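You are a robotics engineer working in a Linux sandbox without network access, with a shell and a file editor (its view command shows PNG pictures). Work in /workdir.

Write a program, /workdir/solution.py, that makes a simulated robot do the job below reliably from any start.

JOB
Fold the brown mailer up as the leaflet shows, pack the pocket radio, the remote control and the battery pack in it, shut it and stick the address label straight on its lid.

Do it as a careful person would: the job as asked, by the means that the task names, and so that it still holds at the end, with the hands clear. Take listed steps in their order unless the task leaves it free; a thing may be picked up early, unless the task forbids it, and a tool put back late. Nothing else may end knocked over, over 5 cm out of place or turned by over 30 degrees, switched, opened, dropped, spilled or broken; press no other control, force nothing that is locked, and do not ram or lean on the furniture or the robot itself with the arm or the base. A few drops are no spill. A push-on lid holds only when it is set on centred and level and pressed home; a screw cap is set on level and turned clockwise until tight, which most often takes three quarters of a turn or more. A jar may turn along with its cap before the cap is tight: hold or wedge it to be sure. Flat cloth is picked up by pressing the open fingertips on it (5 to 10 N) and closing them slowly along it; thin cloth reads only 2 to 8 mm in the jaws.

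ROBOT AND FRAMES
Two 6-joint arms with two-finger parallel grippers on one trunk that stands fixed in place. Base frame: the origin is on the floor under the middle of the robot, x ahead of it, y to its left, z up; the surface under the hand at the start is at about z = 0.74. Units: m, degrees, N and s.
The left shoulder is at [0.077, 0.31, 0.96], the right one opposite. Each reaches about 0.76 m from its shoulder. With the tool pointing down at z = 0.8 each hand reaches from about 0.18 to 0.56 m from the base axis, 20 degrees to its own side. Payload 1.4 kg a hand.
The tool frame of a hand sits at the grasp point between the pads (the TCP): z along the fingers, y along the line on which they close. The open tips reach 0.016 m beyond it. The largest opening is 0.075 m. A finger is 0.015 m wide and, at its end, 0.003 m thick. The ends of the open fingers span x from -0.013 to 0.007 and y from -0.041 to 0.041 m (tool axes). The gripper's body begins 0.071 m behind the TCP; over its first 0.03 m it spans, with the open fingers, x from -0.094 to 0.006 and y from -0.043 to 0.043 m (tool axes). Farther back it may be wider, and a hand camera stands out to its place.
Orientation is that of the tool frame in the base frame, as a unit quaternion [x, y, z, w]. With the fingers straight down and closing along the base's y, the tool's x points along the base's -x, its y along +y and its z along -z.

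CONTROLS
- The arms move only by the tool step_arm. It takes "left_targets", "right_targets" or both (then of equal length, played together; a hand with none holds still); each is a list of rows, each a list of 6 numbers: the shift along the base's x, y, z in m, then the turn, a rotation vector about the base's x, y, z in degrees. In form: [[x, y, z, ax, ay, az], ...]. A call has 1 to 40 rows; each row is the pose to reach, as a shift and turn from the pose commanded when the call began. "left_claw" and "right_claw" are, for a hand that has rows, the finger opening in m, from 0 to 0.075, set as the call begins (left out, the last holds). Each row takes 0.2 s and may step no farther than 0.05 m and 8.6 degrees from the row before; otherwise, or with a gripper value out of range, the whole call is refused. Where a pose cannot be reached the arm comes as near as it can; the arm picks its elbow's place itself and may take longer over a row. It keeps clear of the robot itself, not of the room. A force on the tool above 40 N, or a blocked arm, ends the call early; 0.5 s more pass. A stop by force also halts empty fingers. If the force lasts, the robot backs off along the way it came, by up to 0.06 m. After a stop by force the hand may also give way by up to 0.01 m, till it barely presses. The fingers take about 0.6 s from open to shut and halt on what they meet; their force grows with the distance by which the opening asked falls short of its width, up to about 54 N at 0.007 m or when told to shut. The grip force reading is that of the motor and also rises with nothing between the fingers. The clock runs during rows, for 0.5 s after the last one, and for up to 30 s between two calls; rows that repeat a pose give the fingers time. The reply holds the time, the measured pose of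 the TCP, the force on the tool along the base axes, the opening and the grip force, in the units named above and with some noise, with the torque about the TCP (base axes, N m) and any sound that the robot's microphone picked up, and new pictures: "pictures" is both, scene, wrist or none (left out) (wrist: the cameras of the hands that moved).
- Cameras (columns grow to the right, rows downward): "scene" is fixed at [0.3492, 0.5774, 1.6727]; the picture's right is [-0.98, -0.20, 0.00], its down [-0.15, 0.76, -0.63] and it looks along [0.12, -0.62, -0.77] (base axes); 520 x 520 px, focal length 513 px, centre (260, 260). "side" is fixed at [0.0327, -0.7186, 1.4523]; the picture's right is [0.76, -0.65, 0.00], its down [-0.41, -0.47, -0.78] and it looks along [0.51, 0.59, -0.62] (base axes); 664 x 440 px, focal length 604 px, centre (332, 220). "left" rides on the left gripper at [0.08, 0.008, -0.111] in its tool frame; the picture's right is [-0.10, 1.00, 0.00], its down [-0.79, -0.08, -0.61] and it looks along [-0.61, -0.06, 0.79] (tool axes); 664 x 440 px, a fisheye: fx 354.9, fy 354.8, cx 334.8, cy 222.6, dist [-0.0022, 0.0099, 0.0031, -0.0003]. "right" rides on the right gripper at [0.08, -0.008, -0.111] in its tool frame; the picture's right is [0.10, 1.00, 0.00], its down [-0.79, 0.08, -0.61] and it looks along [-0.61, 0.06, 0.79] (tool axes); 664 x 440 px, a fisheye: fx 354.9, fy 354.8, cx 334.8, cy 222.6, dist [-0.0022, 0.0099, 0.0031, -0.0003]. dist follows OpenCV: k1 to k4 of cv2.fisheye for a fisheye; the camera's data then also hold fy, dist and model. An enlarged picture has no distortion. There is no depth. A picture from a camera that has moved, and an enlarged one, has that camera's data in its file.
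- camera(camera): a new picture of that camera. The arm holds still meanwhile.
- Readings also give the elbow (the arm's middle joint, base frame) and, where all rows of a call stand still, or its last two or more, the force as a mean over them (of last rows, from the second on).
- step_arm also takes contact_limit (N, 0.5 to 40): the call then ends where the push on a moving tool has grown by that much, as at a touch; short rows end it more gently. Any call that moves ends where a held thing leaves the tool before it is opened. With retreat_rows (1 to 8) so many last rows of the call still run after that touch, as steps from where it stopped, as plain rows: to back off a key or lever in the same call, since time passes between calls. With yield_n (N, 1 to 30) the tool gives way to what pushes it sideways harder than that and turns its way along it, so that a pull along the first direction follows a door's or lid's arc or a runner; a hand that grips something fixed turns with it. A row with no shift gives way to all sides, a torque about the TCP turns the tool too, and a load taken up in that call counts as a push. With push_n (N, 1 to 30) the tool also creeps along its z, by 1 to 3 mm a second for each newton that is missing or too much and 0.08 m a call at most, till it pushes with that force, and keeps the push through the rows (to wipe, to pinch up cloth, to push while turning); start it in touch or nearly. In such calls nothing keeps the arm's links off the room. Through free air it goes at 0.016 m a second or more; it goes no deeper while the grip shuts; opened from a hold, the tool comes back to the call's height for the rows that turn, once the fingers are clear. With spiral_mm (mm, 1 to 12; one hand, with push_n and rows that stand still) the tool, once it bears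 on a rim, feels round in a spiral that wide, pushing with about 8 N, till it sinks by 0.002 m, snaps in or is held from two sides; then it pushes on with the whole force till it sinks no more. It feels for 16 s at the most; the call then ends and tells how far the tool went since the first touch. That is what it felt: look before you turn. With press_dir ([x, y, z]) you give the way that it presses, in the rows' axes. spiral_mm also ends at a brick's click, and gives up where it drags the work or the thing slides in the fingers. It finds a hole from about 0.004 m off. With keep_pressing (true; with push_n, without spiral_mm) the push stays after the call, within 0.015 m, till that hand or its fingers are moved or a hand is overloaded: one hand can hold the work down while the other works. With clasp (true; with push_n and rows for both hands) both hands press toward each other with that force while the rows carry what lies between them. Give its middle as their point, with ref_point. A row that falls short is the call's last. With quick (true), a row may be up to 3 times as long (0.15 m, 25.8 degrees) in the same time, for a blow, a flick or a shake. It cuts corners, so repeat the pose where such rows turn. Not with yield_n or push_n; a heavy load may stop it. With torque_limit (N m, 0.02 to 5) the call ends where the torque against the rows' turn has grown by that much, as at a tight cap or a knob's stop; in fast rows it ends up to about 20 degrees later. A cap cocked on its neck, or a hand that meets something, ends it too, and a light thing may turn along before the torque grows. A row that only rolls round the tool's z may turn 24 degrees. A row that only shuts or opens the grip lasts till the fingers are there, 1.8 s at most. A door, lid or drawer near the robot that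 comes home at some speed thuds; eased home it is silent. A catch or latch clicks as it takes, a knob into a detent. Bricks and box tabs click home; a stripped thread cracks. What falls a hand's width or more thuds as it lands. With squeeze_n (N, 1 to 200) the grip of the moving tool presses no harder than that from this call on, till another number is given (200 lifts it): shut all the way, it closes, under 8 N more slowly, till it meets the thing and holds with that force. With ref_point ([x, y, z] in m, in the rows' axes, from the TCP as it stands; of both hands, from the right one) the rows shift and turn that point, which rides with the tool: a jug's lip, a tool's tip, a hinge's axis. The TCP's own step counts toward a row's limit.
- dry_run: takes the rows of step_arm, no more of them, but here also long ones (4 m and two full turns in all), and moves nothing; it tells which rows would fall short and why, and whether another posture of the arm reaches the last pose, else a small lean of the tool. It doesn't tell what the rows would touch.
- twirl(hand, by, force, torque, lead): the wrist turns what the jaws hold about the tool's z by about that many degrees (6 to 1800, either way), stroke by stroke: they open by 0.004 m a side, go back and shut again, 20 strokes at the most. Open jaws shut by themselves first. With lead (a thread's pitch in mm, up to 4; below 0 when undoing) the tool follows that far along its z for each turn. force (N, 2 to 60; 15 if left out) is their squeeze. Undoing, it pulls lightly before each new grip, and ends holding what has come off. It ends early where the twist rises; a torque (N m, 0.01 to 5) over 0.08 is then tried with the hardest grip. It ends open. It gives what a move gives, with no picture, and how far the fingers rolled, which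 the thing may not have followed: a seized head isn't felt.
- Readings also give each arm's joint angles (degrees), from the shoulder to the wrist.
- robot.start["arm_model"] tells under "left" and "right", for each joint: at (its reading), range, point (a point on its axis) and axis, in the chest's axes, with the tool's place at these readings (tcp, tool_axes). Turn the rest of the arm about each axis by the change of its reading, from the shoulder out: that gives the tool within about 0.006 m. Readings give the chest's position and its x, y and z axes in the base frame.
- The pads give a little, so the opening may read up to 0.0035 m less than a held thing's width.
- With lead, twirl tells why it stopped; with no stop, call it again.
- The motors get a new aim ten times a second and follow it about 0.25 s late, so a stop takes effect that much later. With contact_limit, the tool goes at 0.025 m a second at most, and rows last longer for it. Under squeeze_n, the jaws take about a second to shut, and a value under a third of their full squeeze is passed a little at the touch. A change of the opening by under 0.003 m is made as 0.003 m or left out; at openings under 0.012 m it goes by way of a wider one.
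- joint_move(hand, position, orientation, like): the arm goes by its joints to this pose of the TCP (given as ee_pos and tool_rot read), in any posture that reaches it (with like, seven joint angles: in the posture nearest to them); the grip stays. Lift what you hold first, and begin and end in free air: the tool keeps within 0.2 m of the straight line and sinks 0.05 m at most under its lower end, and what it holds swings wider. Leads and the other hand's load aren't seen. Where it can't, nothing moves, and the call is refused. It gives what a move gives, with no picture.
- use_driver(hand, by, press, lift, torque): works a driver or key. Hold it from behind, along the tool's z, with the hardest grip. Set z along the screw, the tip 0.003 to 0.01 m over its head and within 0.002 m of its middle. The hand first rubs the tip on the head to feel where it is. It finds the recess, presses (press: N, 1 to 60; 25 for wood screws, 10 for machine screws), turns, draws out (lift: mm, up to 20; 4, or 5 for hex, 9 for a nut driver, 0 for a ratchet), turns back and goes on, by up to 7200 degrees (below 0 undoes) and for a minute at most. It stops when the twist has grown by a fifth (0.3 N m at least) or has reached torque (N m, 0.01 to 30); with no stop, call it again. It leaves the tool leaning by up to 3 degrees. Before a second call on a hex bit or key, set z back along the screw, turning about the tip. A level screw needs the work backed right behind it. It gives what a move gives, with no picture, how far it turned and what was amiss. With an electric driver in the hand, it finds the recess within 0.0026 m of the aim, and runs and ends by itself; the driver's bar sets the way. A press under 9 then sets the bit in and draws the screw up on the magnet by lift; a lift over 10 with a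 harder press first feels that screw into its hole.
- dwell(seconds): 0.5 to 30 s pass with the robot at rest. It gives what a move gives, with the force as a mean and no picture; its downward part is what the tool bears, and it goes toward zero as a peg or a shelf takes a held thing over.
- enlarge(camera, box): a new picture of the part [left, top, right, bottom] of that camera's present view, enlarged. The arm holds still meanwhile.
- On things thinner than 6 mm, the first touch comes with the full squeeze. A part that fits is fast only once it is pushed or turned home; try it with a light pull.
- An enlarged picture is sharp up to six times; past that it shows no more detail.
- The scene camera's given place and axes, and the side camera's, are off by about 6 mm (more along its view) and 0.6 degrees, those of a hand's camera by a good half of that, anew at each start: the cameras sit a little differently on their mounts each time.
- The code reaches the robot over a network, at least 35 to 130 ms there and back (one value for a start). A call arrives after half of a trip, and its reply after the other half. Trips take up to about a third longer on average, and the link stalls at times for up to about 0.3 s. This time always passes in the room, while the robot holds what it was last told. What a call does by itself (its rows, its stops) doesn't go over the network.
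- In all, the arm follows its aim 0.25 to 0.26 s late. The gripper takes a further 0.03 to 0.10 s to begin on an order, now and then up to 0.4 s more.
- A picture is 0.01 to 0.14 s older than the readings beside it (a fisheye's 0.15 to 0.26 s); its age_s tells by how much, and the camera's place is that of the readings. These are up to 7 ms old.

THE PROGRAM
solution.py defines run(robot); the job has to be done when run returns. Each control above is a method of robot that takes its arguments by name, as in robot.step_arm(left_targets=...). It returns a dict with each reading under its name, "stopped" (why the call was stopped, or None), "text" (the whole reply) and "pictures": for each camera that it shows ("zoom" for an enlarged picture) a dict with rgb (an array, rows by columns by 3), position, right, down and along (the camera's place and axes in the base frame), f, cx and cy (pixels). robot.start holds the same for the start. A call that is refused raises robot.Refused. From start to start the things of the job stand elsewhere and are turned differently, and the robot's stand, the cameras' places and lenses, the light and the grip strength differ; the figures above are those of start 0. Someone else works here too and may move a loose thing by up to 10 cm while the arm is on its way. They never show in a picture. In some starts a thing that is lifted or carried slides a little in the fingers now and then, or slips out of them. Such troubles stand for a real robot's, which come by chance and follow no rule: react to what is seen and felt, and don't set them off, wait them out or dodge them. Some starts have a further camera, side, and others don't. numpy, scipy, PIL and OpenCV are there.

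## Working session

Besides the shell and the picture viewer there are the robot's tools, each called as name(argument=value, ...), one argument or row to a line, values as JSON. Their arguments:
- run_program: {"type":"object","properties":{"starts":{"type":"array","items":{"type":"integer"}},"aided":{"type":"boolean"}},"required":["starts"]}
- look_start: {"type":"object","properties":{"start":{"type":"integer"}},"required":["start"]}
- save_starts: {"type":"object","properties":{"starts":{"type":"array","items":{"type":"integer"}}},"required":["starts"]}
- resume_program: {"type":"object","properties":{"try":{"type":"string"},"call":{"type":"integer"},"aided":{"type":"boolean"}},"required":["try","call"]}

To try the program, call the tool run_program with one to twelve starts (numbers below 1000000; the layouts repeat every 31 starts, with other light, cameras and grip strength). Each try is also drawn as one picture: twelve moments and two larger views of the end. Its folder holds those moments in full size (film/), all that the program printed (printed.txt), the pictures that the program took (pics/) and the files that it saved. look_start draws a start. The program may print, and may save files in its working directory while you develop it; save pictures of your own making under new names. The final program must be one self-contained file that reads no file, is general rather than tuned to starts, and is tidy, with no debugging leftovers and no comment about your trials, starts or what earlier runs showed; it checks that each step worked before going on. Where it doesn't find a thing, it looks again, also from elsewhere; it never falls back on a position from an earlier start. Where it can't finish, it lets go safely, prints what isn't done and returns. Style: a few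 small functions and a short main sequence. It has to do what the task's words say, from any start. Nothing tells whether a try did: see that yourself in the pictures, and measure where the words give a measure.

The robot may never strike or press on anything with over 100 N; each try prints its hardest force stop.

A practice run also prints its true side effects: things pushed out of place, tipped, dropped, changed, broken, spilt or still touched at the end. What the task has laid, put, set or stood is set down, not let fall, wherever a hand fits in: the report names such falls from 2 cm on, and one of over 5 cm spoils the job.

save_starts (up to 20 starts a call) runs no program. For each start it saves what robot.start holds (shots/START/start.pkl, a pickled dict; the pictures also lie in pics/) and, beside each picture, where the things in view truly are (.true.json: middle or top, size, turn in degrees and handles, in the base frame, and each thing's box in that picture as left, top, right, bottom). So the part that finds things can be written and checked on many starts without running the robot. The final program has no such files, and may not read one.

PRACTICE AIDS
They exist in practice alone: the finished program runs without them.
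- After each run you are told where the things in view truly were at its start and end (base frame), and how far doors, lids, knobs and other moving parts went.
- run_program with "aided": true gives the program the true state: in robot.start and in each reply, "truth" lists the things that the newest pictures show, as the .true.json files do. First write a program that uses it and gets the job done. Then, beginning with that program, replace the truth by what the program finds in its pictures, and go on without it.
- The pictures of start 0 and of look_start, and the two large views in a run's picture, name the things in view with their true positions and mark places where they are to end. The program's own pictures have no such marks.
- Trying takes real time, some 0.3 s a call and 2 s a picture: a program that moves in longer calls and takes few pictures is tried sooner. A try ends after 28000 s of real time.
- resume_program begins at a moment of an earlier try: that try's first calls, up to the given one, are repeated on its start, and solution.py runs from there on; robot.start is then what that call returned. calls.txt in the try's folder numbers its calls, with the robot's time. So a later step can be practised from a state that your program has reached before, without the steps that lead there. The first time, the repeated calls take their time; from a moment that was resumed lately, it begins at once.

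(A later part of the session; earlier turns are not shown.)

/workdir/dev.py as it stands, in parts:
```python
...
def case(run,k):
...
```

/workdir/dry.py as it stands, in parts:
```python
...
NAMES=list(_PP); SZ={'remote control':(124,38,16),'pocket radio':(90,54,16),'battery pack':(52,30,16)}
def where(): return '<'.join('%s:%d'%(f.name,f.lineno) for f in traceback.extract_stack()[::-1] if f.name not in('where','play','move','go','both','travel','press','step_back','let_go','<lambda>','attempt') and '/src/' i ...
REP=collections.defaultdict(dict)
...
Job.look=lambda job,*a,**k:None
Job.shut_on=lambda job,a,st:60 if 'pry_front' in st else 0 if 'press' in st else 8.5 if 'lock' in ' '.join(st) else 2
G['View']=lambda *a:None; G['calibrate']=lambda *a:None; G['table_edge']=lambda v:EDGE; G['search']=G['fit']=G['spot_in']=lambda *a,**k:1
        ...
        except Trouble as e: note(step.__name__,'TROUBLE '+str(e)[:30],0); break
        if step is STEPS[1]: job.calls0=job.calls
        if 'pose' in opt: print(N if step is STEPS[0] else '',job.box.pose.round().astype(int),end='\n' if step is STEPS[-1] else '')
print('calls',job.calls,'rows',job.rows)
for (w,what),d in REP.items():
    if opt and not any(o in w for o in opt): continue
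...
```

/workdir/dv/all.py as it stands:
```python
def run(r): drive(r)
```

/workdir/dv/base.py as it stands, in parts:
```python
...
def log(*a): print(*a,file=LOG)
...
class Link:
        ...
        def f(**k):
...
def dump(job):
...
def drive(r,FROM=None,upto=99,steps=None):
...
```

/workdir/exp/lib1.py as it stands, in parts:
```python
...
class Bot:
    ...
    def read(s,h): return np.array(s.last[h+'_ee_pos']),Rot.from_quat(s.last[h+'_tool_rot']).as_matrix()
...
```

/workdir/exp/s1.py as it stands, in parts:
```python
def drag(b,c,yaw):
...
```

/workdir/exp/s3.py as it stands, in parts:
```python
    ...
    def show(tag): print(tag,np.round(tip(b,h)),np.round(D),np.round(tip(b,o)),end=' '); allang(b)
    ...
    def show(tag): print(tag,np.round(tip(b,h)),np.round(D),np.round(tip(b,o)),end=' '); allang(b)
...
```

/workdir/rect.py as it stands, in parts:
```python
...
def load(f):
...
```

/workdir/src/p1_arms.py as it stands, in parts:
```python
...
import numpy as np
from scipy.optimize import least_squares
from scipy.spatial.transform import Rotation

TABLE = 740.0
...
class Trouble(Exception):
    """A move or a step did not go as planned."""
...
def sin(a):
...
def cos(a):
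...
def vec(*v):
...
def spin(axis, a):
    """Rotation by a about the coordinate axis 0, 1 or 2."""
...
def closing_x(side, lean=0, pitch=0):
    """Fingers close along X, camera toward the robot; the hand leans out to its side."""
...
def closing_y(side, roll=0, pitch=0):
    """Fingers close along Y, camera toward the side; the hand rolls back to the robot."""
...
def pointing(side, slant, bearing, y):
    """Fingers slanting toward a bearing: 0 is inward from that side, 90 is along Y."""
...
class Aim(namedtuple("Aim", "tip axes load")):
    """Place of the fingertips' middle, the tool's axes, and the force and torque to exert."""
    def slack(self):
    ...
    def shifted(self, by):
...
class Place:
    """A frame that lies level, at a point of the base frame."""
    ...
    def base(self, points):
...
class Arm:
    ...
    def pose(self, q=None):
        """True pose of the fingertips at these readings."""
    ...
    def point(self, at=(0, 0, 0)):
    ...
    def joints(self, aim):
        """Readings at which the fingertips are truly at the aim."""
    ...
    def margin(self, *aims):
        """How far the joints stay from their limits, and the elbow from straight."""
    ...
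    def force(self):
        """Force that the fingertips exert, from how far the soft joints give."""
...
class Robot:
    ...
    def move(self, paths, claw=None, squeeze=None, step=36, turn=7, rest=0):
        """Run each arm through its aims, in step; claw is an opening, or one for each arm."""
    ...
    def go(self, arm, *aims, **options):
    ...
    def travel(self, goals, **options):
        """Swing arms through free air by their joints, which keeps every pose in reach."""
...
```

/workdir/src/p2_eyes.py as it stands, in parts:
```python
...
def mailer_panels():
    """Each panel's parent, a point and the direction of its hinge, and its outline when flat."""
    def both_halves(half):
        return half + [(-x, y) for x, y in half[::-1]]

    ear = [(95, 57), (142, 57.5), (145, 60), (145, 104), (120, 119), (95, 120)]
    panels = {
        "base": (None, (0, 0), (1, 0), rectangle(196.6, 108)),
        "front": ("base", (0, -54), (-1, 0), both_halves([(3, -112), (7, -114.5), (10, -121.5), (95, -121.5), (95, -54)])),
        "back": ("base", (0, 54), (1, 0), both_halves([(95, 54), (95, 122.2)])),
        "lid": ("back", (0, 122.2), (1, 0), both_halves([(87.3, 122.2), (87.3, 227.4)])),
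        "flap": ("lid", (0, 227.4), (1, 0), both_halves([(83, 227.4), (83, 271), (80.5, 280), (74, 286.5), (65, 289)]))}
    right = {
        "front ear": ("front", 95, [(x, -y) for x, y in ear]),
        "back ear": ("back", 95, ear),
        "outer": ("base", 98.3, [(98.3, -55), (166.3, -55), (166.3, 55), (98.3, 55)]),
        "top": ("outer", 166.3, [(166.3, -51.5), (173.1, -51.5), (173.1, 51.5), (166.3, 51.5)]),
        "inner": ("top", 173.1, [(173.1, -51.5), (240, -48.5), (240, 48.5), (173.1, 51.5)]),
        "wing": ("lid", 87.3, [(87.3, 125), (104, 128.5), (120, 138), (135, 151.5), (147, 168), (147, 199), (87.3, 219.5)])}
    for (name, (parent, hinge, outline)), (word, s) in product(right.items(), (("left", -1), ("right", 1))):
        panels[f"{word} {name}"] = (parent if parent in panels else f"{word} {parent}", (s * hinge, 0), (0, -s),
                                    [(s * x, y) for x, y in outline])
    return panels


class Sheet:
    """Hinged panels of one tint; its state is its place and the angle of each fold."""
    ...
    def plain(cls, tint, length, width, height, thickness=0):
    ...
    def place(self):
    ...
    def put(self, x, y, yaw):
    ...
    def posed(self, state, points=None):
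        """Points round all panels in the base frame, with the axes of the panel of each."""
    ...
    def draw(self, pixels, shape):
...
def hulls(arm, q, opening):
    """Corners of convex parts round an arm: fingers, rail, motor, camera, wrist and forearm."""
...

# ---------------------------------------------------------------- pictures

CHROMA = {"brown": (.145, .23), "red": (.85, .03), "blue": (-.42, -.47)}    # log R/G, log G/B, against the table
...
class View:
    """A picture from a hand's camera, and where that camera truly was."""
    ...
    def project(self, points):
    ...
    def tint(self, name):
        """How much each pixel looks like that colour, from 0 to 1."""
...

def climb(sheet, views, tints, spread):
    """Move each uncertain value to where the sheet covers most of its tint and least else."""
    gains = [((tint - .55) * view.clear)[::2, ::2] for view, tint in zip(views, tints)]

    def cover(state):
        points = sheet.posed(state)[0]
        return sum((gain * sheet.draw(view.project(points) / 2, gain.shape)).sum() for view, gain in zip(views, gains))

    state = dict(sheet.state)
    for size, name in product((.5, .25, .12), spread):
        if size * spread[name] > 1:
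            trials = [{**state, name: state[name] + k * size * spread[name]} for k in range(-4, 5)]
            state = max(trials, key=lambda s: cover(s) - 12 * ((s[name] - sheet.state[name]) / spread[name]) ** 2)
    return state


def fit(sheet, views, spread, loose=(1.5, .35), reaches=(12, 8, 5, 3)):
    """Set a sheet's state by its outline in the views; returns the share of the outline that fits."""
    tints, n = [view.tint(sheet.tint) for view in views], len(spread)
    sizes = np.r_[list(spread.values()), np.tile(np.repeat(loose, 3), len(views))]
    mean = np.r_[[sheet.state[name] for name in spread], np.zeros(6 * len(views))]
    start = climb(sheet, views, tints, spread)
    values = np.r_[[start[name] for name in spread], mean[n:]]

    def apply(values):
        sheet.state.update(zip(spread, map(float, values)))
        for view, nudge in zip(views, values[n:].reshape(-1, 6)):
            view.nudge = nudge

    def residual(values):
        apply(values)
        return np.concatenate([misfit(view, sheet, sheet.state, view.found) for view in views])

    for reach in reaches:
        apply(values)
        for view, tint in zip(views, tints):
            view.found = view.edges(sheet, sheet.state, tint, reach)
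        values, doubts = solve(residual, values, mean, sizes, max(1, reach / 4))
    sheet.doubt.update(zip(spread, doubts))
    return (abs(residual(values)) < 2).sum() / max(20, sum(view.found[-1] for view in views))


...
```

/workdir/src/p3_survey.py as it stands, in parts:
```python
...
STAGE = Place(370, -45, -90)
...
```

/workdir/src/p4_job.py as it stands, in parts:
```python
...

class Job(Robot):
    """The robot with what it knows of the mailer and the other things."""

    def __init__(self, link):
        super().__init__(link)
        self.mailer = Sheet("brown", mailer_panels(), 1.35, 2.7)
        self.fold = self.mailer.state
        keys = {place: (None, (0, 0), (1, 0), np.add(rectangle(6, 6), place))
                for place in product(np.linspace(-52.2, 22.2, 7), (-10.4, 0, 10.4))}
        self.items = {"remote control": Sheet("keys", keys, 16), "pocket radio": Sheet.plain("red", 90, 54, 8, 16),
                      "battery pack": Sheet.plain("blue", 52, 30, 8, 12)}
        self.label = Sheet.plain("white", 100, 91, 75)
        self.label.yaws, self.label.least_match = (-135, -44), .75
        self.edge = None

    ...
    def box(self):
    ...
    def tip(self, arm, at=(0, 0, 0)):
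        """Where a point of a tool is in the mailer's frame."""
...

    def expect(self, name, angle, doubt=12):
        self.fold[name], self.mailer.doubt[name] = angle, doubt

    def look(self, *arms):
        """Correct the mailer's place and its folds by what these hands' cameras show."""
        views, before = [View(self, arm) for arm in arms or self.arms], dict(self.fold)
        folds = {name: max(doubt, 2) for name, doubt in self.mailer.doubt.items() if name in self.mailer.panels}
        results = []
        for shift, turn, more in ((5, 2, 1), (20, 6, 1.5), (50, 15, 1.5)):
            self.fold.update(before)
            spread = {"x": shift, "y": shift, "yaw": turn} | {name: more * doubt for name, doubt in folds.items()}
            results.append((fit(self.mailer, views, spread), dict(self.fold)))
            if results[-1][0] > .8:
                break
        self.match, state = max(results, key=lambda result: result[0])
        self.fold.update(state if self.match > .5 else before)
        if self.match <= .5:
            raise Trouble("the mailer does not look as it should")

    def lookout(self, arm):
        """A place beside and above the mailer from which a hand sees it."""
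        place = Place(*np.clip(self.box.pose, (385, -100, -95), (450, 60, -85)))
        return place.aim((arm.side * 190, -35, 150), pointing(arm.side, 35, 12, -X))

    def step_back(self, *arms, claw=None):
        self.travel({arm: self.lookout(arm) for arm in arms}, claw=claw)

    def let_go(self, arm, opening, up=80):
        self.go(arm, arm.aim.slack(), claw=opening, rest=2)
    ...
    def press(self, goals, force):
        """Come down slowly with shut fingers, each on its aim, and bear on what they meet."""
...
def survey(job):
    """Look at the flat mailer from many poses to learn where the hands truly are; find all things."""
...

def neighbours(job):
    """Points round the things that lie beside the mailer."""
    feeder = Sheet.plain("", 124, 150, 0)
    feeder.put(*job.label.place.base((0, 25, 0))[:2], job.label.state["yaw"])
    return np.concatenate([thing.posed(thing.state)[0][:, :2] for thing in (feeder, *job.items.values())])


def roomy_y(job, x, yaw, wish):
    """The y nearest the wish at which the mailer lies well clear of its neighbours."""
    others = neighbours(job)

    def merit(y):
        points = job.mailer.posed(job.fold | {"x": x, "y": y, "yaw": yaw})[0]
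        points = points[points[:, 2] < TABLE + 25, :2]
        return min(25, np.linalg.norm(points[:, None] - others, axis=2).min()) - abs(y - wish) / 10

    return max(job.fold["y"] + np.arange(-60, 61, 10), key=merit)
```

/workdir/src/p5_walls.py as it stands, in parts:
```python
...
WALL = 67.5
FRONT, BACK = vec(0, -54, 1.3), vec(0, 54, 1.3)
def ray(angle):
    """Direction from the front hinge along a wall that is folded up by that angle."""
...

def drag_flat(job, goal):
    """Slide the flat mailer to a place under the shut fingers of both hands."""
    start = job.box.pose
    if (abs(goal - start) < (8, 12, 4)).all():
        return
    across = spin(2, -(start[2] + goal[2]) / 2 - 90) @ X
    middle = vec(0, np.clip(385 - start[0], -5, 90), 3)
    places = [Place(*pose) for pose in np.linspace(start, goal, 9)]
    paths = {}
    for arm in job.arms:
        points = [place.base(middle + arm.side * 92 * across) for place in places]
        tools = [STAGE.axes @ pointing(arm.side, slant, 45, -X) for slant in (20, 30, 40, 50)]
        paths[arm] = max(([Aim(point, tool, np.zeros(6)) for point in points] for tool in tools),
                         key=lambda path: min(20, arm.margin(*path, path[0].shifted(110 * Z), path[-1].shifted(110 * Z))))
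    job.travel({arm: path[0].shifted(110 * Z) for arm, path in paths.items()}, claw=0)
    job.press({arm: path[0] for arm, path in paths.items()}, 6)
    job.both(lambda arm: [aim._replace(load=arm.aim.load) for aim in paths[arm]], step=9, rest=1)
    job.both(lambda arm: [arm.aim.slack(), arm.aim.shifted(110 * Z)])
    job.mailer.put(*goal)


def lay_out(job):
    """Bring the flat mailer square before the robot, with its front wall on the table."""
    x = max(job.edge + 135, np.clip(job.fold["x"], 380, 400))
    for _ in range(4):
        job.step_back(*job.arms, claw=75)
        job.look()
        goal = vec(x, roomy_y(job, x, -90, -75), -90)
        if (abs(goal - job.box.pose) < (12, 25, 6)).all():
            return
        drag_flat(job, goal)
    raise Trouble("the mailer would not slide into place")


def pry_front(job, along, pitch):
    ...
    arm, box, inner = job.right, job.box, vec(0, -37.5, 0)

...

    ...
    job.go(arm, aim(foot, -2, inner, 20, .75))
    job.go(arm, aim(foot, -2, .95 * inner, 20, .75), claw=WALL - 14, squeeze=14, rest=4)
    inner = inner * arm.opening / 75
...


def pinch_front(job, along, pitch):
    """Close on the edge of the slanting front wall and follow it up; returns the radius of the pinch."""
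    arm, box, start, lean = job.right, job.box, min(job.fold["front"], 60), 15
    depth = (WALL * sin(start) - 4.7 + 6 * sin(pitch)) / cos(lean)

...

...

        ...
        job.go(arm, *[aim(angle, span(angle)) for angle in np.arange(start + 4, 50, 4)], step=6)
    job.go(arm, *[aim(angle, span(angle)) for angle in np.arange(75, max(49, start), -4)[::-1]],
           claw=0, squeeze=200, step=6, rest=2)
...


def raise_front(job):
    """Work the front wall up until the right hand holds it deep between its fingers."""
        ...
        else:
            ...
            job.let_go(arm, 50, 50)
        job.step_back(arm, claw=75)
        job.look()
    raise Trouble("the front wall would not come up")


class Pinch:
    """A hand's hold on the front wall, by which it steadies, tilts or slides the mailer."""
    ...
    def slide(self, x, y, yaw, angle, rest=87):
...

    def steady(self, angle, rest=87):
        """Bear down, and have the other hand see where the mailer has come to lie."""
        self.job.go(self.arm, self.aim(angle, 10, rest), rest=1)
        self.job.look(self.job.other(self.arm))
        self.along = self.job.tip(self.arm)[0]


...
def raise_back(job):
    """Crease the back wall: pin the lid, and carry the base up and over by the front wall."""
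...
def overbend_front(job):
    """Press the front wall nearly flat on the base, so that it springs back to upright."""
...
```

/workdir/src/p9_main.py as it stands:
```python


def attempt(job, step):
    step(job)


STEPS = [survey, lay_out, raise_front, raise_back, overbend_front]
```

```bash
cd /workdir
python3 - <<'EOF'
s=open('src/p5_walls.py').read()
a=s.index("def drag_flat("); b=s.index("def lay_out(")
s=s[:a]+'''def drag(job, ends, weight=5):
    """Pull what lies under the shut fingers along, harder while it sticks, until they reach their ends."""
    pulls = dict.fromkeys(ends, 3.)
    for _ in range(24):
        starts = {arm: arm.point() for arm in ends}
        ways = {arm: (ends[arm] - starts[arm]) * (1, 1, 0) for arm in ends}
        longest = max(map(np.linalg.norm, ways.values()))
        if longest < 5:
            break
        job.move({arm: [Aim(starts[arm] + way * min(.5, 5 / longest), arm.aim.axes,
                            np.r_[pulls[arm] * way / np.hypot(np.linalg.norm(way), longest / 3) - weight * Z, 0, 0, 0])]
                  for arm, way in ways.items()}, rest=1)
        for arm in ends:
            gain = np.linalg.norm(arm.point() - starts[arm])
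            pulls[arm] = np.clip(pulls[arm] + (min(7, longest / 2) - gain) / 5, 1.5, 8)
    job.move({arm: [Aim(arm.point() + up * Z, arm.aim.axes, np.zeros(6)) for up in (0, 110)] for arm in ends})


def drag_flat(job, goal):
    """Slide the flat mailer to a place under the shut fingers of both hands."""
    start = job.box.pose
    across = spin(2, -(start[2] + goal[2]) / 2 - 90) @ X
    middle = vec(0, np.clip(385 - start[0], -5, 90), 3)
    paths = {}
    for arm in job.arms:
        points = [Place(*pose).base(middle + arm.side * 92 * across) for pose in (start, goal)]
        tools = [STAGE.axes @ pointing(arm.side, slant, 45, -X) for slant in (20, 30, 40, 50)]
        paths[arm] = max(([Aim(point, tool, np.zeros(6)) for point in points] for tool in tools),
                         key=lambda path: min(20, arm.margin(*path, *[aim.shifted(110 * Z) for aim in path])))
    job.travel({arm: path[0].shifted(110 * Z) for arm, path in paths.items()}, claw=0)
    job.press({arm: path[0] for arm, path in paths.items()}, 5)
    drag(job, {arm: path[1].tip for arm, path in paths.items()})
    job.mailer.put(*goal)


'''+s[b:]
s=s.replace('''        job.step_back(*job.arms, claw=75)
        job.look()
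        goal =''','''        job.review()
        goal =''').replace("(12, 25, 6)).all()","(12, 25, 8)).all()")
a=s.index("    job.go(arm, aim(foot, -2, .95 * inner"); b=s.index("def pinch_front(")
s=s[:a]+'''    job.go(arm, aim(foot, -2, .95 * inner, 20, .75), claw=WALL - 6, squeeze=16, rest=4)
    inner = inner * arm.opening / 75
    foot = job.tip(arm, inner)
    job.go(arm, *[aim(foot, tilt, inner, 20, -.2 * (tilt > -2)) for tilt in range(-2, 39, 2)], step=4, rest=3)
    job.go(arm, aim(foot, 38, inner), claw=75, rest=2)
    job.go(arm, aim(foot + (0, -10, 25), 38, inner), aim(foot + (0, -10, 70), 12, inner))


'''+s[b:]
s=s.replace("job.right, job.box, min(job.fold[\"front\"], 60), 15","job.right, job.box, job.fold[\"front\"], 15")
s=s.replace("np.arange(75, max(49, start), -4)[::-1]]","np.linspace(max(49, start), 75, 8)[1:]]")
s=s.replace('''        job.step_back(arm, claw=75)
        job.look()
    raise''','''        job.review()
    raise''')
s=s.replace('''    job.step_back(*job.arms, claw=75)
    job.look()
    if job.fold["front"] < 80:
        raise Trouble("the front wall does not stay up")
''','''    job.review()
    if job.fold["front"] < 80:
        raise Trouble("the front wall does not stay up")


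def raise_walls(job):
    if job.fold["front"] < 11:
        lay_out(job)
    raise_front(job)
    if job.fold["back"] < 38:
        raise_back(job)
    overbend_front(job)
''')
open('src/p5_walls.py','w').write(s)

s=open('src/p2_eyes.py').read()
a=s.index("def climb("); b=s.index("    state = dict(sheet.state)\n    for size")
s=s[:a]+'''def coverage(sheet, views):
    """A measure of how much of its tint, and how little else, a sheet covers in a given state."""
    gains = [((view.tint(sheet.tint) - .55) * view.clear)[::2, ::2] for view in views]

    def cover(state):
        points = sheet.posed(state)[0]
        return sum((gain * sheet.draw(view.project(points) / 2, gain.shape)).sum() for view, gain in zip(views, gains))

    return cover


def climb(sheet, cover, spread):
    """Move each uncertain value in turn to where the sheet covers best."""
'''+s[b:]
s=s.replace("start = climb(sheet, views, tints, spread)","start = climb(sheet, coverage(sheet, views), spread)")
s=s.replace('''# ---------------------------------------------------------------- pictures
''','''def clearance(arm, aim, opening, points):
    """About how far an arm at an aim stays from all these points."""
    if arm.margin(aim) < 0:
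        return -99
    faces = [ConvexHull(part).equations for part in hulls(arm, arm.joints(aim), opening)]
    return min((points @ planes[:, :3].T + planes[:, 3]).max(1).min() for planes in faces)


# ---------------------------------------------------------------- pictures
''')
open('src/p2_eyes.py','w').write(s)
s=open('src/p1_arms.py').read()
s=s.replace("from scipy.optimize import least_squares\n","from scipy.spatial import ConvexHull\n")
open('src/p1_arms.py','w').write(s)

s=open('src/p4_job.py').read()
a=s.index("    def expect("); b=s.index("    def lookout(")
s=s[:a]+'''    def expect(self, name, angle, doubt=12):
        """Note what a fold should be by now; one with no doubt is fixed from here on."""
        self.fold[name] = angle
        self.loose = {key: value for key, value in (self.loose | {name: doubt}).items() if value}

    def look(self, *arms, or_else=None):
        """Correct the mailer's place and folds by what these hands' cameras show."""
        views, before, results = [View(self, arm) for arm in arms or self.arms], dict(self.fold), []
        for guess in [{}] + [or_else] * bool(or_else):
            for shift, turn, more in (5, 2, 1), (20, 6, 1.5), (50, 15, 1.5):
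                self.fold.update(before | guess)
                folds = {name: more * doubt for name, doubt in (self.loose | dict.fromkeys(guess, 15)).items()}
                match = fit(self.mailer, views, {"x": shift, "y": shift, "yaw": turn} | folds)
                results.append((coverage(self.mailer, views)(self.fold), match, dict(self.fold), dict(self.mailer.doubt)))
                if match > .85:
                    break
        _, self.match, state, doubts = max(results, key=lambda result: result[0])
        self.fold.update(state if self.match > .5 else before)
        if self.match <= .5:
            raise Trouble("the mailer does not look as it should")
        self.loose = {name: max(4, doubts[name]) for name in self.loose}

    def review(self, or_else=None):
        """Take both hands off to the sides and look."""
        self.step_back(*self.arms, claw=75)
        self.look(or_else=or_else)

'''+s[b:]
s=s.replace("self.fold = self.mailer.state\n","self.fold, self.loose = self.mailer.state, {}\n")
s=s.replace("arm in arms}, claw=claw)","arm in arms}, claw=claw, rest=1)")
a=s.index("def neighbours("); b=s.index("def roomy_y(")
s=s[:a]+'''def rim(thing, length, width, height, shift=0):
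    """Points round the top of a thing."""
    top = Sheet.plain(None, length, width, height)
    top.put(*thing.place.base(shift * Y)[:2], thing.state["yaw"])
    return top.posed(top.state)[0]


def neighbours(job, but=None):
    """Points round the label feeder and the things that still lie on the table."""
    return np.concatenate([rim(job.label, 124, 146, 75, 27)]
                          + [rim(thing, *SIZES[name]) for name, thing in job.items.items() if name != but])


'''+s[b:]
s=s.replace("others = neighbours(job)\n","others = neighbours(job)[:, :2]\n")
s=s.replace('''class Job(Robot):''','''SIZES = {"remote control": (124, 38, 16), "pocket radio": (90, 54, 16), "battery pack": (52, 30, 16)}


class Job(Robot):''')
open('src/p4_job.py','w').write(s)
EOF
cat > src/p6_sides.py <<'EOF'


# ---------------------------------------------------------------- ears and side walls

def beside(job, arm, x, z, lean, opening=0, force=(0, 0), y=-15, pitch=-28):
    """Aim for a hand's inner finger at its side wall; x and the force count outward and up."""
    s = arm.side
    return job.box.aim((s * x, y, z), closing_x(s, lean, pitch), (s * force[0], 0, force[1]), at=(0, s * opening / 2, 0))


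def back_axes(angle):
    """Directions up the back wall and out of its inner face."""
    return vec(0, cos(angle), sin(angle)), vec(0, -sin(angle), cos(angle))


def grab_front(job, arm):
    """Take the upright front wall between the fingers."""
    angle = job.fold["front"]

    def aim(radius):
        return job.box.aim(FRONT + arm.side * 45 * X + radius * ray(angle), closing_y(arm.side, 90 - angle, -35))

    job.travel({arm: aim(120)}, claw=35)
    job.go(arm, aim(30), step=20)
    job.go(arm, claw=0, squeeze=200, rest=3)
    if arm.opening < 1:
        raise Trouble("the fingers missed the front wall")
    return Pinch(job, arm, -35)


def side_place(job, arm):
    """Where the mailer gives a hand room to work at its side."""
    x, yaw = max(395, job.edge + 75), -90
    if arm is job.left:
        return x, roomy_y(job, x, yaw, -70), yaw
    things, now = neighbours(job), job.box.pose

    def merit(pose):
        job.mailer.put(*pose)
        room = min(clearance(arm, beside(job, arm, *point, 50, y=-25), 0, things) for point in ((270, 55), (250, 27), (215, 20)))
        card = job.mailer.posed(job.fold)[0]
        gap = np.linalg.norm(card[card[:, 2] < TABLE + 25, None, :2] - things[:, :2], axis=2).min()
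        return min(room, 15) + min(gap, 15) - abs(pose[1]) / 25 - abs(pose[2] - yaw) / 5

    best = max(product([x], range(-20, 141, 10), (yaw - 10, yaw - 5, yaw)), key=merit)
    job.mailer.put(*now)
    return best


def fold_back_ear(job, arm, top):
    """Sweep a back ear round, well past square, with the shut fingers."""
    name, out = arm.name + " back ear", arm.side * X
    start, (up, inward) = max(0, job.fold[name] - 10), back_axes(job.fold["back"])

    def aim(angle, gap=6, push=0, shift=0):
        along, ahead = out * cos(angle) + inward * sin(angle), inward * cos(angle) - out * sin(angle)
        bearing = np.interp(angle, (0, 40, 80, 110, 140), (5, 15, 45, 62, 72))
        return job.box.aim(BACK + 95 * out + 32 * up + 37 * along - gap * ahead + shift,
                           pointing(arm.side, 55, bearing, -X), push * ahead)

    job.travel({arm: aim(start, 20, shift=73 * out + 60 * Z)}, claw=0)
    job.go(arm, aim(start, 20, shift=48 * out + 10 * Z), aim(start, 20), step=20)
    job.go(arm, *[aim(angle, 6, 2.5) for angle in np.arange(start, 81, 10)],
           *[aim(angle, 4, 4) for angle in np.linspace(90, top, 6)], step=12, rest=10)
    job.go(arm, *map(aim, np.linspace(top, 65, 6)), aim(60, 20, shift=10 * out + 45 * Z), step=12)
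    job.expect(name, 78)


def fold_front_ear(job, arm, top):
    """The same for a front ear, with the front wall held just short of upright."""
    name, out = arm.name + " front ear", arm.side * X
    start = job.fold[name]

    def aim(angle, height=34, push=0):
        across, inward = 30 * cos(angle) + 13 * sin(angle), 30 * sin(angle) - 9 * cos(angle)
        return job.box.aim(FRONT + (95 + across) * out + height * ray(83) + inward * ray(173), closing_y(arm.side, 7, -35),
                           push * (ray(173) * cos(angle) - out * sin(angle)))

    job.travel({arm: aim(start - 30, 110)}, claw=0)
    job.go(arm, aim(start - 30), step=20)
    job.go(arm, *[aim(angle, push=2) for angle in np.linspace(start - 15, top, 12)], step=12, rest=4)
    job.go(arm, *map(aim, np.linspace(top, 65, 6)), aim(60, 110), step=12)
    job.expect(name, 80)


def raise_outer(job, arm, pinch):
    """Lift the mailer by its front wall, slip the fingers under the side panel and bend that up."""
    def aim(*where, **more):
        return beside(job, arm, *where, **more)

    held = pinch.aim(83, 8)
    job.travel({arm: aim(275, 120, 30)}, claw=0)
    job.move({pinch.arm: [held.slack(), held.shifted(50 * Z)], arm: [arm.aim, aim(270, 55, 50, y=-25)]})
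    job.go(arm, aim(250, 27, 50, y=-25), aim(215, 20, 50, y=-25), step=15)
    job.move({pinch.arm: [held.slack(), held], arm: [aim(213, 32, 50, y=-20), aim(205, 55, 50)]}, step=10)
    job.go(arm, aim(182, 85, 50), aim(140, 92, 50, force=(-1.5, 0)), aim(100, 85, 50, force=(-2, 0)), step=15, rest=12)
    job.go(arm, aim(140, 90, 50), aim(190, 70, 50), aim(235, 110, 45), aim(220, 170, 35), step=20)
    job.expect(arm.name + " outer", 40, 15)
    job.expect(arm.name + " top", 3, 5)


def fold_side(job, arm):
    """Fold one side's ears in and its outer wall up, while the other hand holds the front wall."""
    pinch = grab_front(job, job.other(arm))
    pinch.slide(*side_place(job, arm), 83)
    for part, least, fold in (("back ear", 72, lambda more: fold_back_ear(job, arm, 148 + more)),
                              ("front ear", 72, lambda more: fold_front_ear(job, arm, 154 + more)),
                              ("outer", 28, lambda more: raise_outer(job, arm, pinch))):
        name = f"{arm.name} {part}"
        for more in 0, 8, 14:
            if job.fold[name] < least:
                before = {name: job.fold[name]}
                fold(more)
                job.step_back(arm, claw=75)
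                pinch.steady(83, or_else=before)
        if job.fold[name] < least - 6:
            raise Trouble(f"the {name} would not fold")
    pinch.release()
    job.review()


def roll_inner(job, arm, steady):
    """Stand the outer wall up and roll the inner wall over it, until both lie between the fingers."""
    def aim(*where, **more):
        return beside(job, arm, *where, **more)

    def over(bend, push=2):
        x, z = min(89, 92 - 45 * sin(bend)), 70 + 45 * cos(bend) + np.interp(bend, (100, 150, 180), (0, 6, 8))
        lean = np.interp(bend, (50, 90, 120, 150, 180), (50, 35, 22, 10, 0))
        return aim(x, z, lean, min(70, (100 - x) / cos(lean)), (-push * cos(bend), -push * sin(bend) - 1))

    job.travel({arm: aim(235, 165, 35)}, claw=0)
    if job.fold[arm.name + " top"] + job.fold[arm.name + " inner"] < 45:
        job.go(arm, aim(250, 100, 45), aim(240, 55, 50), aim(195, 50, 50), aim(180, 85, 50))
        job.go(arm, aim(140, 95, 50, force=(-1.5, 0)), aim(102, 105, 50, force=(-2, 0)), step=12)
    else:
        job.go(arm, aim(175, 108, 50, 70), claw=70)
    job.move({arm: [aim(102, 105, 50, 70, (-2, 0))], job.other(arm): [steady]}, claw={arm: 70}, step=12, rest=1)
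    job.go(arm, aim(80, 104, 50, 70, (-2, 0)), over(55), step=12)
    job.go(arm, over(70), over(85), over(100), claw=60, step=12)
    for bends in (110, 120, 130), (140, 150, 160), (170, 180, 180):
        job.go(arm, *[over(bend, 0) for bend in bends], claw=0, squeeze=20, step=6, rest=2)


def seat_tabs(job, arm):
    """Squeeze the double wall and shear its inner layer down until the tabs click into their slots."""
    def shear(*stages, **options):
        for lean, push in stages:
            job.go(arm, beside(job, arm, 95 - .6 * lean, 31, lean, force=(0, -push)), rest=2, **options)

    clicks = job.clicks
    for _ in range(3):
        shear((2, 0), (2, 0), claw=0, squeeze=200)
        if arm.opening > 12:
            shear((5, 0), (8, 0))
        shear((0, 0), claw=0, squeeze=20)
        shear((0, 8), (-4, 12), (-8, 12), (-12, 12), (-12, 18))
        shear((-6, 0), (3, 0), claw=24)
        if job.clicks > clicks:
            break
    shear((3, 0), claw=0, squeeze=200)
    shear((-2, 12), (-6, 15), (-10, 15))
    shear((-2, 0), claw=30)
    job.go(arm, beside(job, arm, 95, 120, 0))


def hold_back_ear(job, arm):
    """Draw the back wall upright by its folded ear; returns the aim that holds it firmly there."""
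    start = job.fold["back"]

    def aim(wall, push=0, back=0, x=97):
        (up, inward), tool = back_axes(wall), closing_x(1, 0, 39 - wall)
        return job.box.aim(BACK + arm.side * x * X + 42 * up + 24 * inward - back * tool[:, 2], tool, (0, 0, -push))

    pinch = grab_front(job, job.other(arm))
    x = max(400, job.edge + 75)
    pinch.slide(x, np.clip(job.fold["y"], -20, 40), -90, 85)
    job.travel({arm: aim(start, back=130, x=104)}, claw=35)
    job.go(arm, aim(start, back=50, x=104), aim(start, x=104), step=20)
    job.go(arm, aim(start, x=100), claw=0, squeeze=200, rest=3)
    if arm.opening < 1:
        raise Trouble("the fingers missed the back ear")
    job.go(arm, *[aim(wall, 14 * share) for wall, share in np.linspace((start, 0), (82, 1), 8)[1:]], rest=2)
    job.expect("back", 82, 6)
    pinch.release()
    job.step_back(pinch.arm, claw=75)
    job.look(pinch.arm)
    return aim(96, 18, x=96)


def hold_side(job, arm, push=12):
    """Take a finished side wall between the fingers."""
    def aim(z, push=0):
        return beside(job, arm, 95, z, 0, force=(0, -push), y=0, pitch=-35)

    job.travel({arm: aim(125)}, claw=35)
    job.go(arm, aim(35), step=20)
    job.go(arm, claw=0, squeeze=200, rest=3)
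    if not 5 < arm.opening < 14:
        raise Trouble("the fingers missed the side wall")
    job.go(arm, aim(35, push))
    return arm.aim


def lock_side(job, arm):
    """Roll one inner wall over and lock it, while the other hand keeps the front and back walls up."""
    other, names = job.other(arm), [f"{arm.name} {part}" for part in ("outer", "top", "inner")]
    if job.fold[names[0]] > 80:
        return
    steady = hold_side(job, other) if job.fold[other.name + " outer"] > 80 else hold_back_ear(job, other)
    roll_inner(job, arm, steady)
    for name in names:
        job.expect(name, 90, 8)
    for name in "front", "back", arm.name + " front ear", arm.name + " back ear":
        job.expect(name, 88, 4)
    seat_tabs(job, arm)
    job.go(other, other.aim.slack(), claw=25, rest=2)
    job.go(other, beside(job, other, 96, 75, 0, y=10, pitch=-40), beside(job, other, 96, 125, 0, y=0, pitch=-35))
    job.review(or_else=dict.fromkeys(names, 45) | {"back": job.fold["back"] if job.fold[other.name + " outer"] > 80 else 50})
    if job.fold[names[0]] < 80:
        raise Trouble(f"the {arm.name} side wall did not lock")
    for name in *names, arm.name + " front ear", arm.name + " back ear":
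        job.expect(name, 90, 0)


def fold_left(job):
    fold_side(job, job.left)


def fold_right(job):
    fold_side(job, job.right)


def lock_left(job):
    lock_side(job, job.left)


def lock_right(job):
    lock_side(job, job.right)
EOF
python3 - <<'EOF'
s=open('/workdir/src/p5_walls.py').read()
s=s.replace('''    def steady(self, angle, rest=87):
        """Bear down, and have the other hand see where the mailer has come to lie."""
        self.job.go(self.arm, self.aim(angle, 10, rest), rest=1)
        self.job.look(self.job.other(self.arm))
        self.along = self.job.tip(self.arm)[0]
''','''    def steady(self, angle, rest=87, or_else=None):
        """Bear down, and have the other hand see where the mailer has come to lie."""
        self.job.go(self.arm, self.aim(angle, 10, rest), rest=1)
        self.job.look(self.job.other(self.arm), or_else=or_else)
        self.along = self.job.tip(self.arm)[0]

    def release(self):
        """Bend the wall past upright, to make good what its crease has lost, and let it go."""
        self.job.go(self.arm, self.aim(95, 5), rest=8)
        self.job.go(self.arm, self.aim(87))
        self.job.let_go(self.arm, 30, 100)
        self.job.expect("front", 86, 5)
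''')
open('/workdir/src/p5_walls.py','w').write(s)
s=open('/workdir/src/p9_main.py').read()
s=s.replace("STEPS = [survey, lay_out, raise_front, raise_back, overbend_front]","STEPS = [survey, raise_walls, fold_left, fold_right, lock_left, lock_right]")
open('/workdir/src/p9_main.py','w').write(s)
s=open('/workdir/dry.py').read()
s=s.replace("8.5 if 'lock' in ' '.join(st) else 2","8.5 if {'seat_tabs','hold_side','roll_inner'}&set(st) else 2")
s=s.replace("        if step is STEPS[1]: job.calls0=job.calls\n","        if step is STEPS[0]: job.calls0=job.calls+20\n")
s=s.replace("'let_go','<lambda>'","'let_go','review','<lambda>'")
open('/workdir/dry.py','w').write(s)
EOF
cat > dr <<'EOF'
#!/bin/bash
# dry run over all layouts on both cores, merged
cd /workdir; python3 dry.py $(seq 0 2 30) -dump0 "$@" > /tmp/d0 2>&1 & python3 dry.py $(seq 1 2 29) -dump1 "$@" > /tmp/d1 2>&1; wait; cat /tmp/d0 /tmp/d1
python3 - "$@" <<'PY'
import pickle,sys
R={}
for k in '01':
    for key,d in pickle.load(open('/tmp/dry'+k+'.pkl','rb')).items(): R.setdefault(key,{}).update(d)
opt=[a[1:] for a in sys.argv[1:] if a!='-pose']; M={}
for (w,what),d in R.items():
    if opt and not any(o in w for o in opt): continue
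    v=sorted(d.items(),key=lambda x:x[1]); M.setdefault(w,[]).append('%s n%d %s'%(what,len(v),' '.join('%d:%d'%x for x in v[:2])))
for w,m in M.items(): print(w,' | '.join(m))
PY
EOF
chmod +x dr; python3 - <<'EOF'
s=open('/workdir/dry.py').read()
s=s.replace("for (w,what),d in REP.items():","if opt and opt[0][:4]=='dump': pickle.dump(dict(REP),open('/tmp/dry%s.pkl'%opt[0][4],'wb')); sys.exit()\nfor (w,what),d in REP.items():")
s=s.replace("if f.name not in('where',","if f.name not in('where','fold_left','fold_right','lock_left','lock_right','raise_walls','shear',")
open('/workdir/dry.py','w').write(s)
EOF
time ./dr
```

```text
calls 265 rows 1614
calls 267 rows 1610
fold_back_ear:63<fold_side:113 lhand:left front ear n31 0:1 2:1 | rhand:right front ear n31 0:1 2:1 | rhand:feeder n4 8:1 3:2 | lhand:pack n1 30:11
fold_back_ear:65<fold_side:113 lhand:left front ear n31 0:2 2:2 | rhand:right front ear n31 0:1 2:1
grab_front:24<fold_side:104 lhand:left inner n31 0:2 2:2
grab_front:25<fold_side:104 lhand:left inner n31 0:2 2:2
slide:145<fold_side:105 lhand:left inner n31 0:2 2:2
slide:147<fold_side:105 lhand:left inner n31 0:2 2:2
steady:153<slide:149<fold_side:105 lhand:left inner n31 0:2 2:2
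steady:153<fold_side:115 lhand:left inner n31 0:2 2:2
raise_outer:93<fold_side:113 lhand:left inner n31 0:2 2:2 | rhand:shoulder n9 22:98 8:99 | rhand:body n7 8:15 12:15 | rarm:shoulder n3 26:113 19:115
raise_outer:95<fold_side:113 lhand:left inner n31 0:2 2:2 | rhand:shoulder n8 12:111 8:116 | lhand:radio n10 14:11 28:11 | rhand:body n7 8:27 12:27 | rarm:shoulder n4 29:119 22:125
release:159<fold_side:118 lhand:left inner n31 0:1 2:1
release:160<fold_side:118 lhand:left inner n31 0:1 2:1
release:161<fold_side:118 lhand:left inner n31 0:2 2:2
grab_front:24<hold_back_ear:175<lock_side:210 lhand:left inner n31 0:2 2:2
grab_front:25<hold_back_ear:175<lock_side:210 lhand:left inner n31 0:2 2:2
slide:145<hold_back_ear:177<lock_side:210 lhand:left inner n31 0:2 2:2
slide:147<hold_back_ear:177<lock_side:210 lhand:left inner n31 4:1 8:1
steady:153<slide:149<hold_back_ear:177<lock_side:210 lhand:left inner n31 0:2 2:2
release:159<hold_back_ear:185<lock_side:210 lhand:left inner n31 0:2 2:2
release:160<hold_back_ear:185<lock_side:210 lhand:left inner n31 0:1 2:1
release:161<hold_back_ear:185<lock_side:210 lhand:left inner n31 0:2 2:2 | LR n26 16:32 24:32
roll_inner:138<lock_side:211 lhand:left inner n31 0:2 2:2 | rhand:right inner n31 0:1 2:1
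roll_inner:139<lock_side:211 lhand:left inner n31 0:3 2:3 | rhand:right inner n31 0:3 2:3
seat_tabs:157<lock_side:216 LR n31 4:8 6:8
seat_tabs:158<lock_side:216 LR n31 0:11 2:11
seat_tabs:162<lock_side:216 LR n31 30:12 9:12
seat_tabs:163<lock_side:216 LR n31 0:20 2:20
raise_outer:94<fold_side:113 rhand:shoulder n9 22:99 8:100 | lhand:radio n10 8:9 14:9 | rhand:body n7 8:16 12:16 | rarm:shoulder n6 26:110 19:113 | lhand:control n1 26:10
slide:147<raise_back:177 rhand:shoulder n2 6:134 18:134
steady:153<slide:149<raise_back:177 rhand:shoulder n2 6:134 18:134
fold_side card:radio n1 6:4 | card:control n1 28:4
lock_side card:radio n1 6:4 | card:control n1 28:4
fold_back_ear:61<fold_side:113 rhand:feeder n7 8:4 3:6 | rfing:feeder n1 3:11
fold_back_ear:62<fold_side:113 rfing:feeder n4 8:1 20:1 | rhand:feeder n9 8:1 20:1 | rarm:feeder n1 8:11 | lhand:pack n6 30:6 22:10
raise_outer:92<fold_side:113 rhand:shoulder n4 8:111 22:111
raise_outer:96<fold_side:113 rhand:shoulder n2 12:126 8:133
raise_outer:97<fold_side:113 rhand:shoulder n4 12:116 8:119
roll_inner:134<lock_side:211 rhand:feeder n6 19:2 27:2 | rfing:feeder n2 19:7 26:10
pry_front:77<raise_front:114 r margin n2 20:-13 17:-8 | q n2 20:4 17:4
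pry_front:78<raise_front:114 r margin n2 20:-13 17:-8 | q n2 20:4 17:4
pry_front:79<raise_front:114 r margin n2 20:-9 17:-7 | q n2 20:4 17:4
real	1m34.670s
user	2m58.627s
sys	0m2.724s
```

```bash
cd /workdir; ls; wc -l src/*.py dv/*.py; cat b; cat dr
```

```text
O.pkl
b
cal.py
cal2.py
coll.py
dev.py
dr
dry.py
dv
edges.pkl
exp
force.py
geo.py
lay.py
mk
mont.py
pics
rect.py
runs
shots
solution.py
src
start0
summ.py
t.py
top.py
v
  313 src/p1_arms.py
  284 src/p2_eyes.py
   94 src/p3_survey.py
  139 src/p4_job.py
  255 src/p5_walls.py
  239 src/p6_sides.py
    7 src/p9_main.py
    1 dv/all.py
   76 dv/base.py
   15 dv/cal.py
 1423 total
#!/bin/bash
# ./b        -> final solution.py ;  ./b NAME -> with dv/base.py and dv/NAME.py appended
cd /workdir; cat src/p*.py > solution.py
if [ -n "$1" ]; then cat dv/base.py dv/$1.py >> solution.py; fi
python3 -m pyflakes solution.py 2>/dev/null | grep -v "redefinition\|unused" | head; python3 -c "import ast;ast.parse(open('solution.py').read())"; wc -l solution.py
#!/bin/bash
# dry run over all layouts on both cores, merged
cd /workdir; python3 dry.py $(seq 0 2 30) -dump0 "$@" > /tmp/d0 2>&1 & python3 dry.py $(seq 1 2 29) -dump1 "$@" > /tmp/d1 2>&1; wait; cat /tmp/d0 /tmp/d1
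python3 - "$@" <<'PY'
import pickle,sys
R={}
for k in '01':
    for key,d in pickle.load(open('/tmp/dry'+k+'.pkl','rb')).items(): R.setdefault(key,{}).update(d)
opt=[a[1:] for a in sys.argv[1:] if a!='-pose']; M={}
for (w,what),d in R.items():
    if opt and not any(o in w for o in opt): continue
    v=sorted(d.items(),key=lambda x:x[1]); M.setdefault(w,[]).append('%s n%d %s'%(what,len(v),' '.join('%d:%d'%x for x in v[:2])))
for w,m in M.items(): print(w,' | '.join(m))
PY
```

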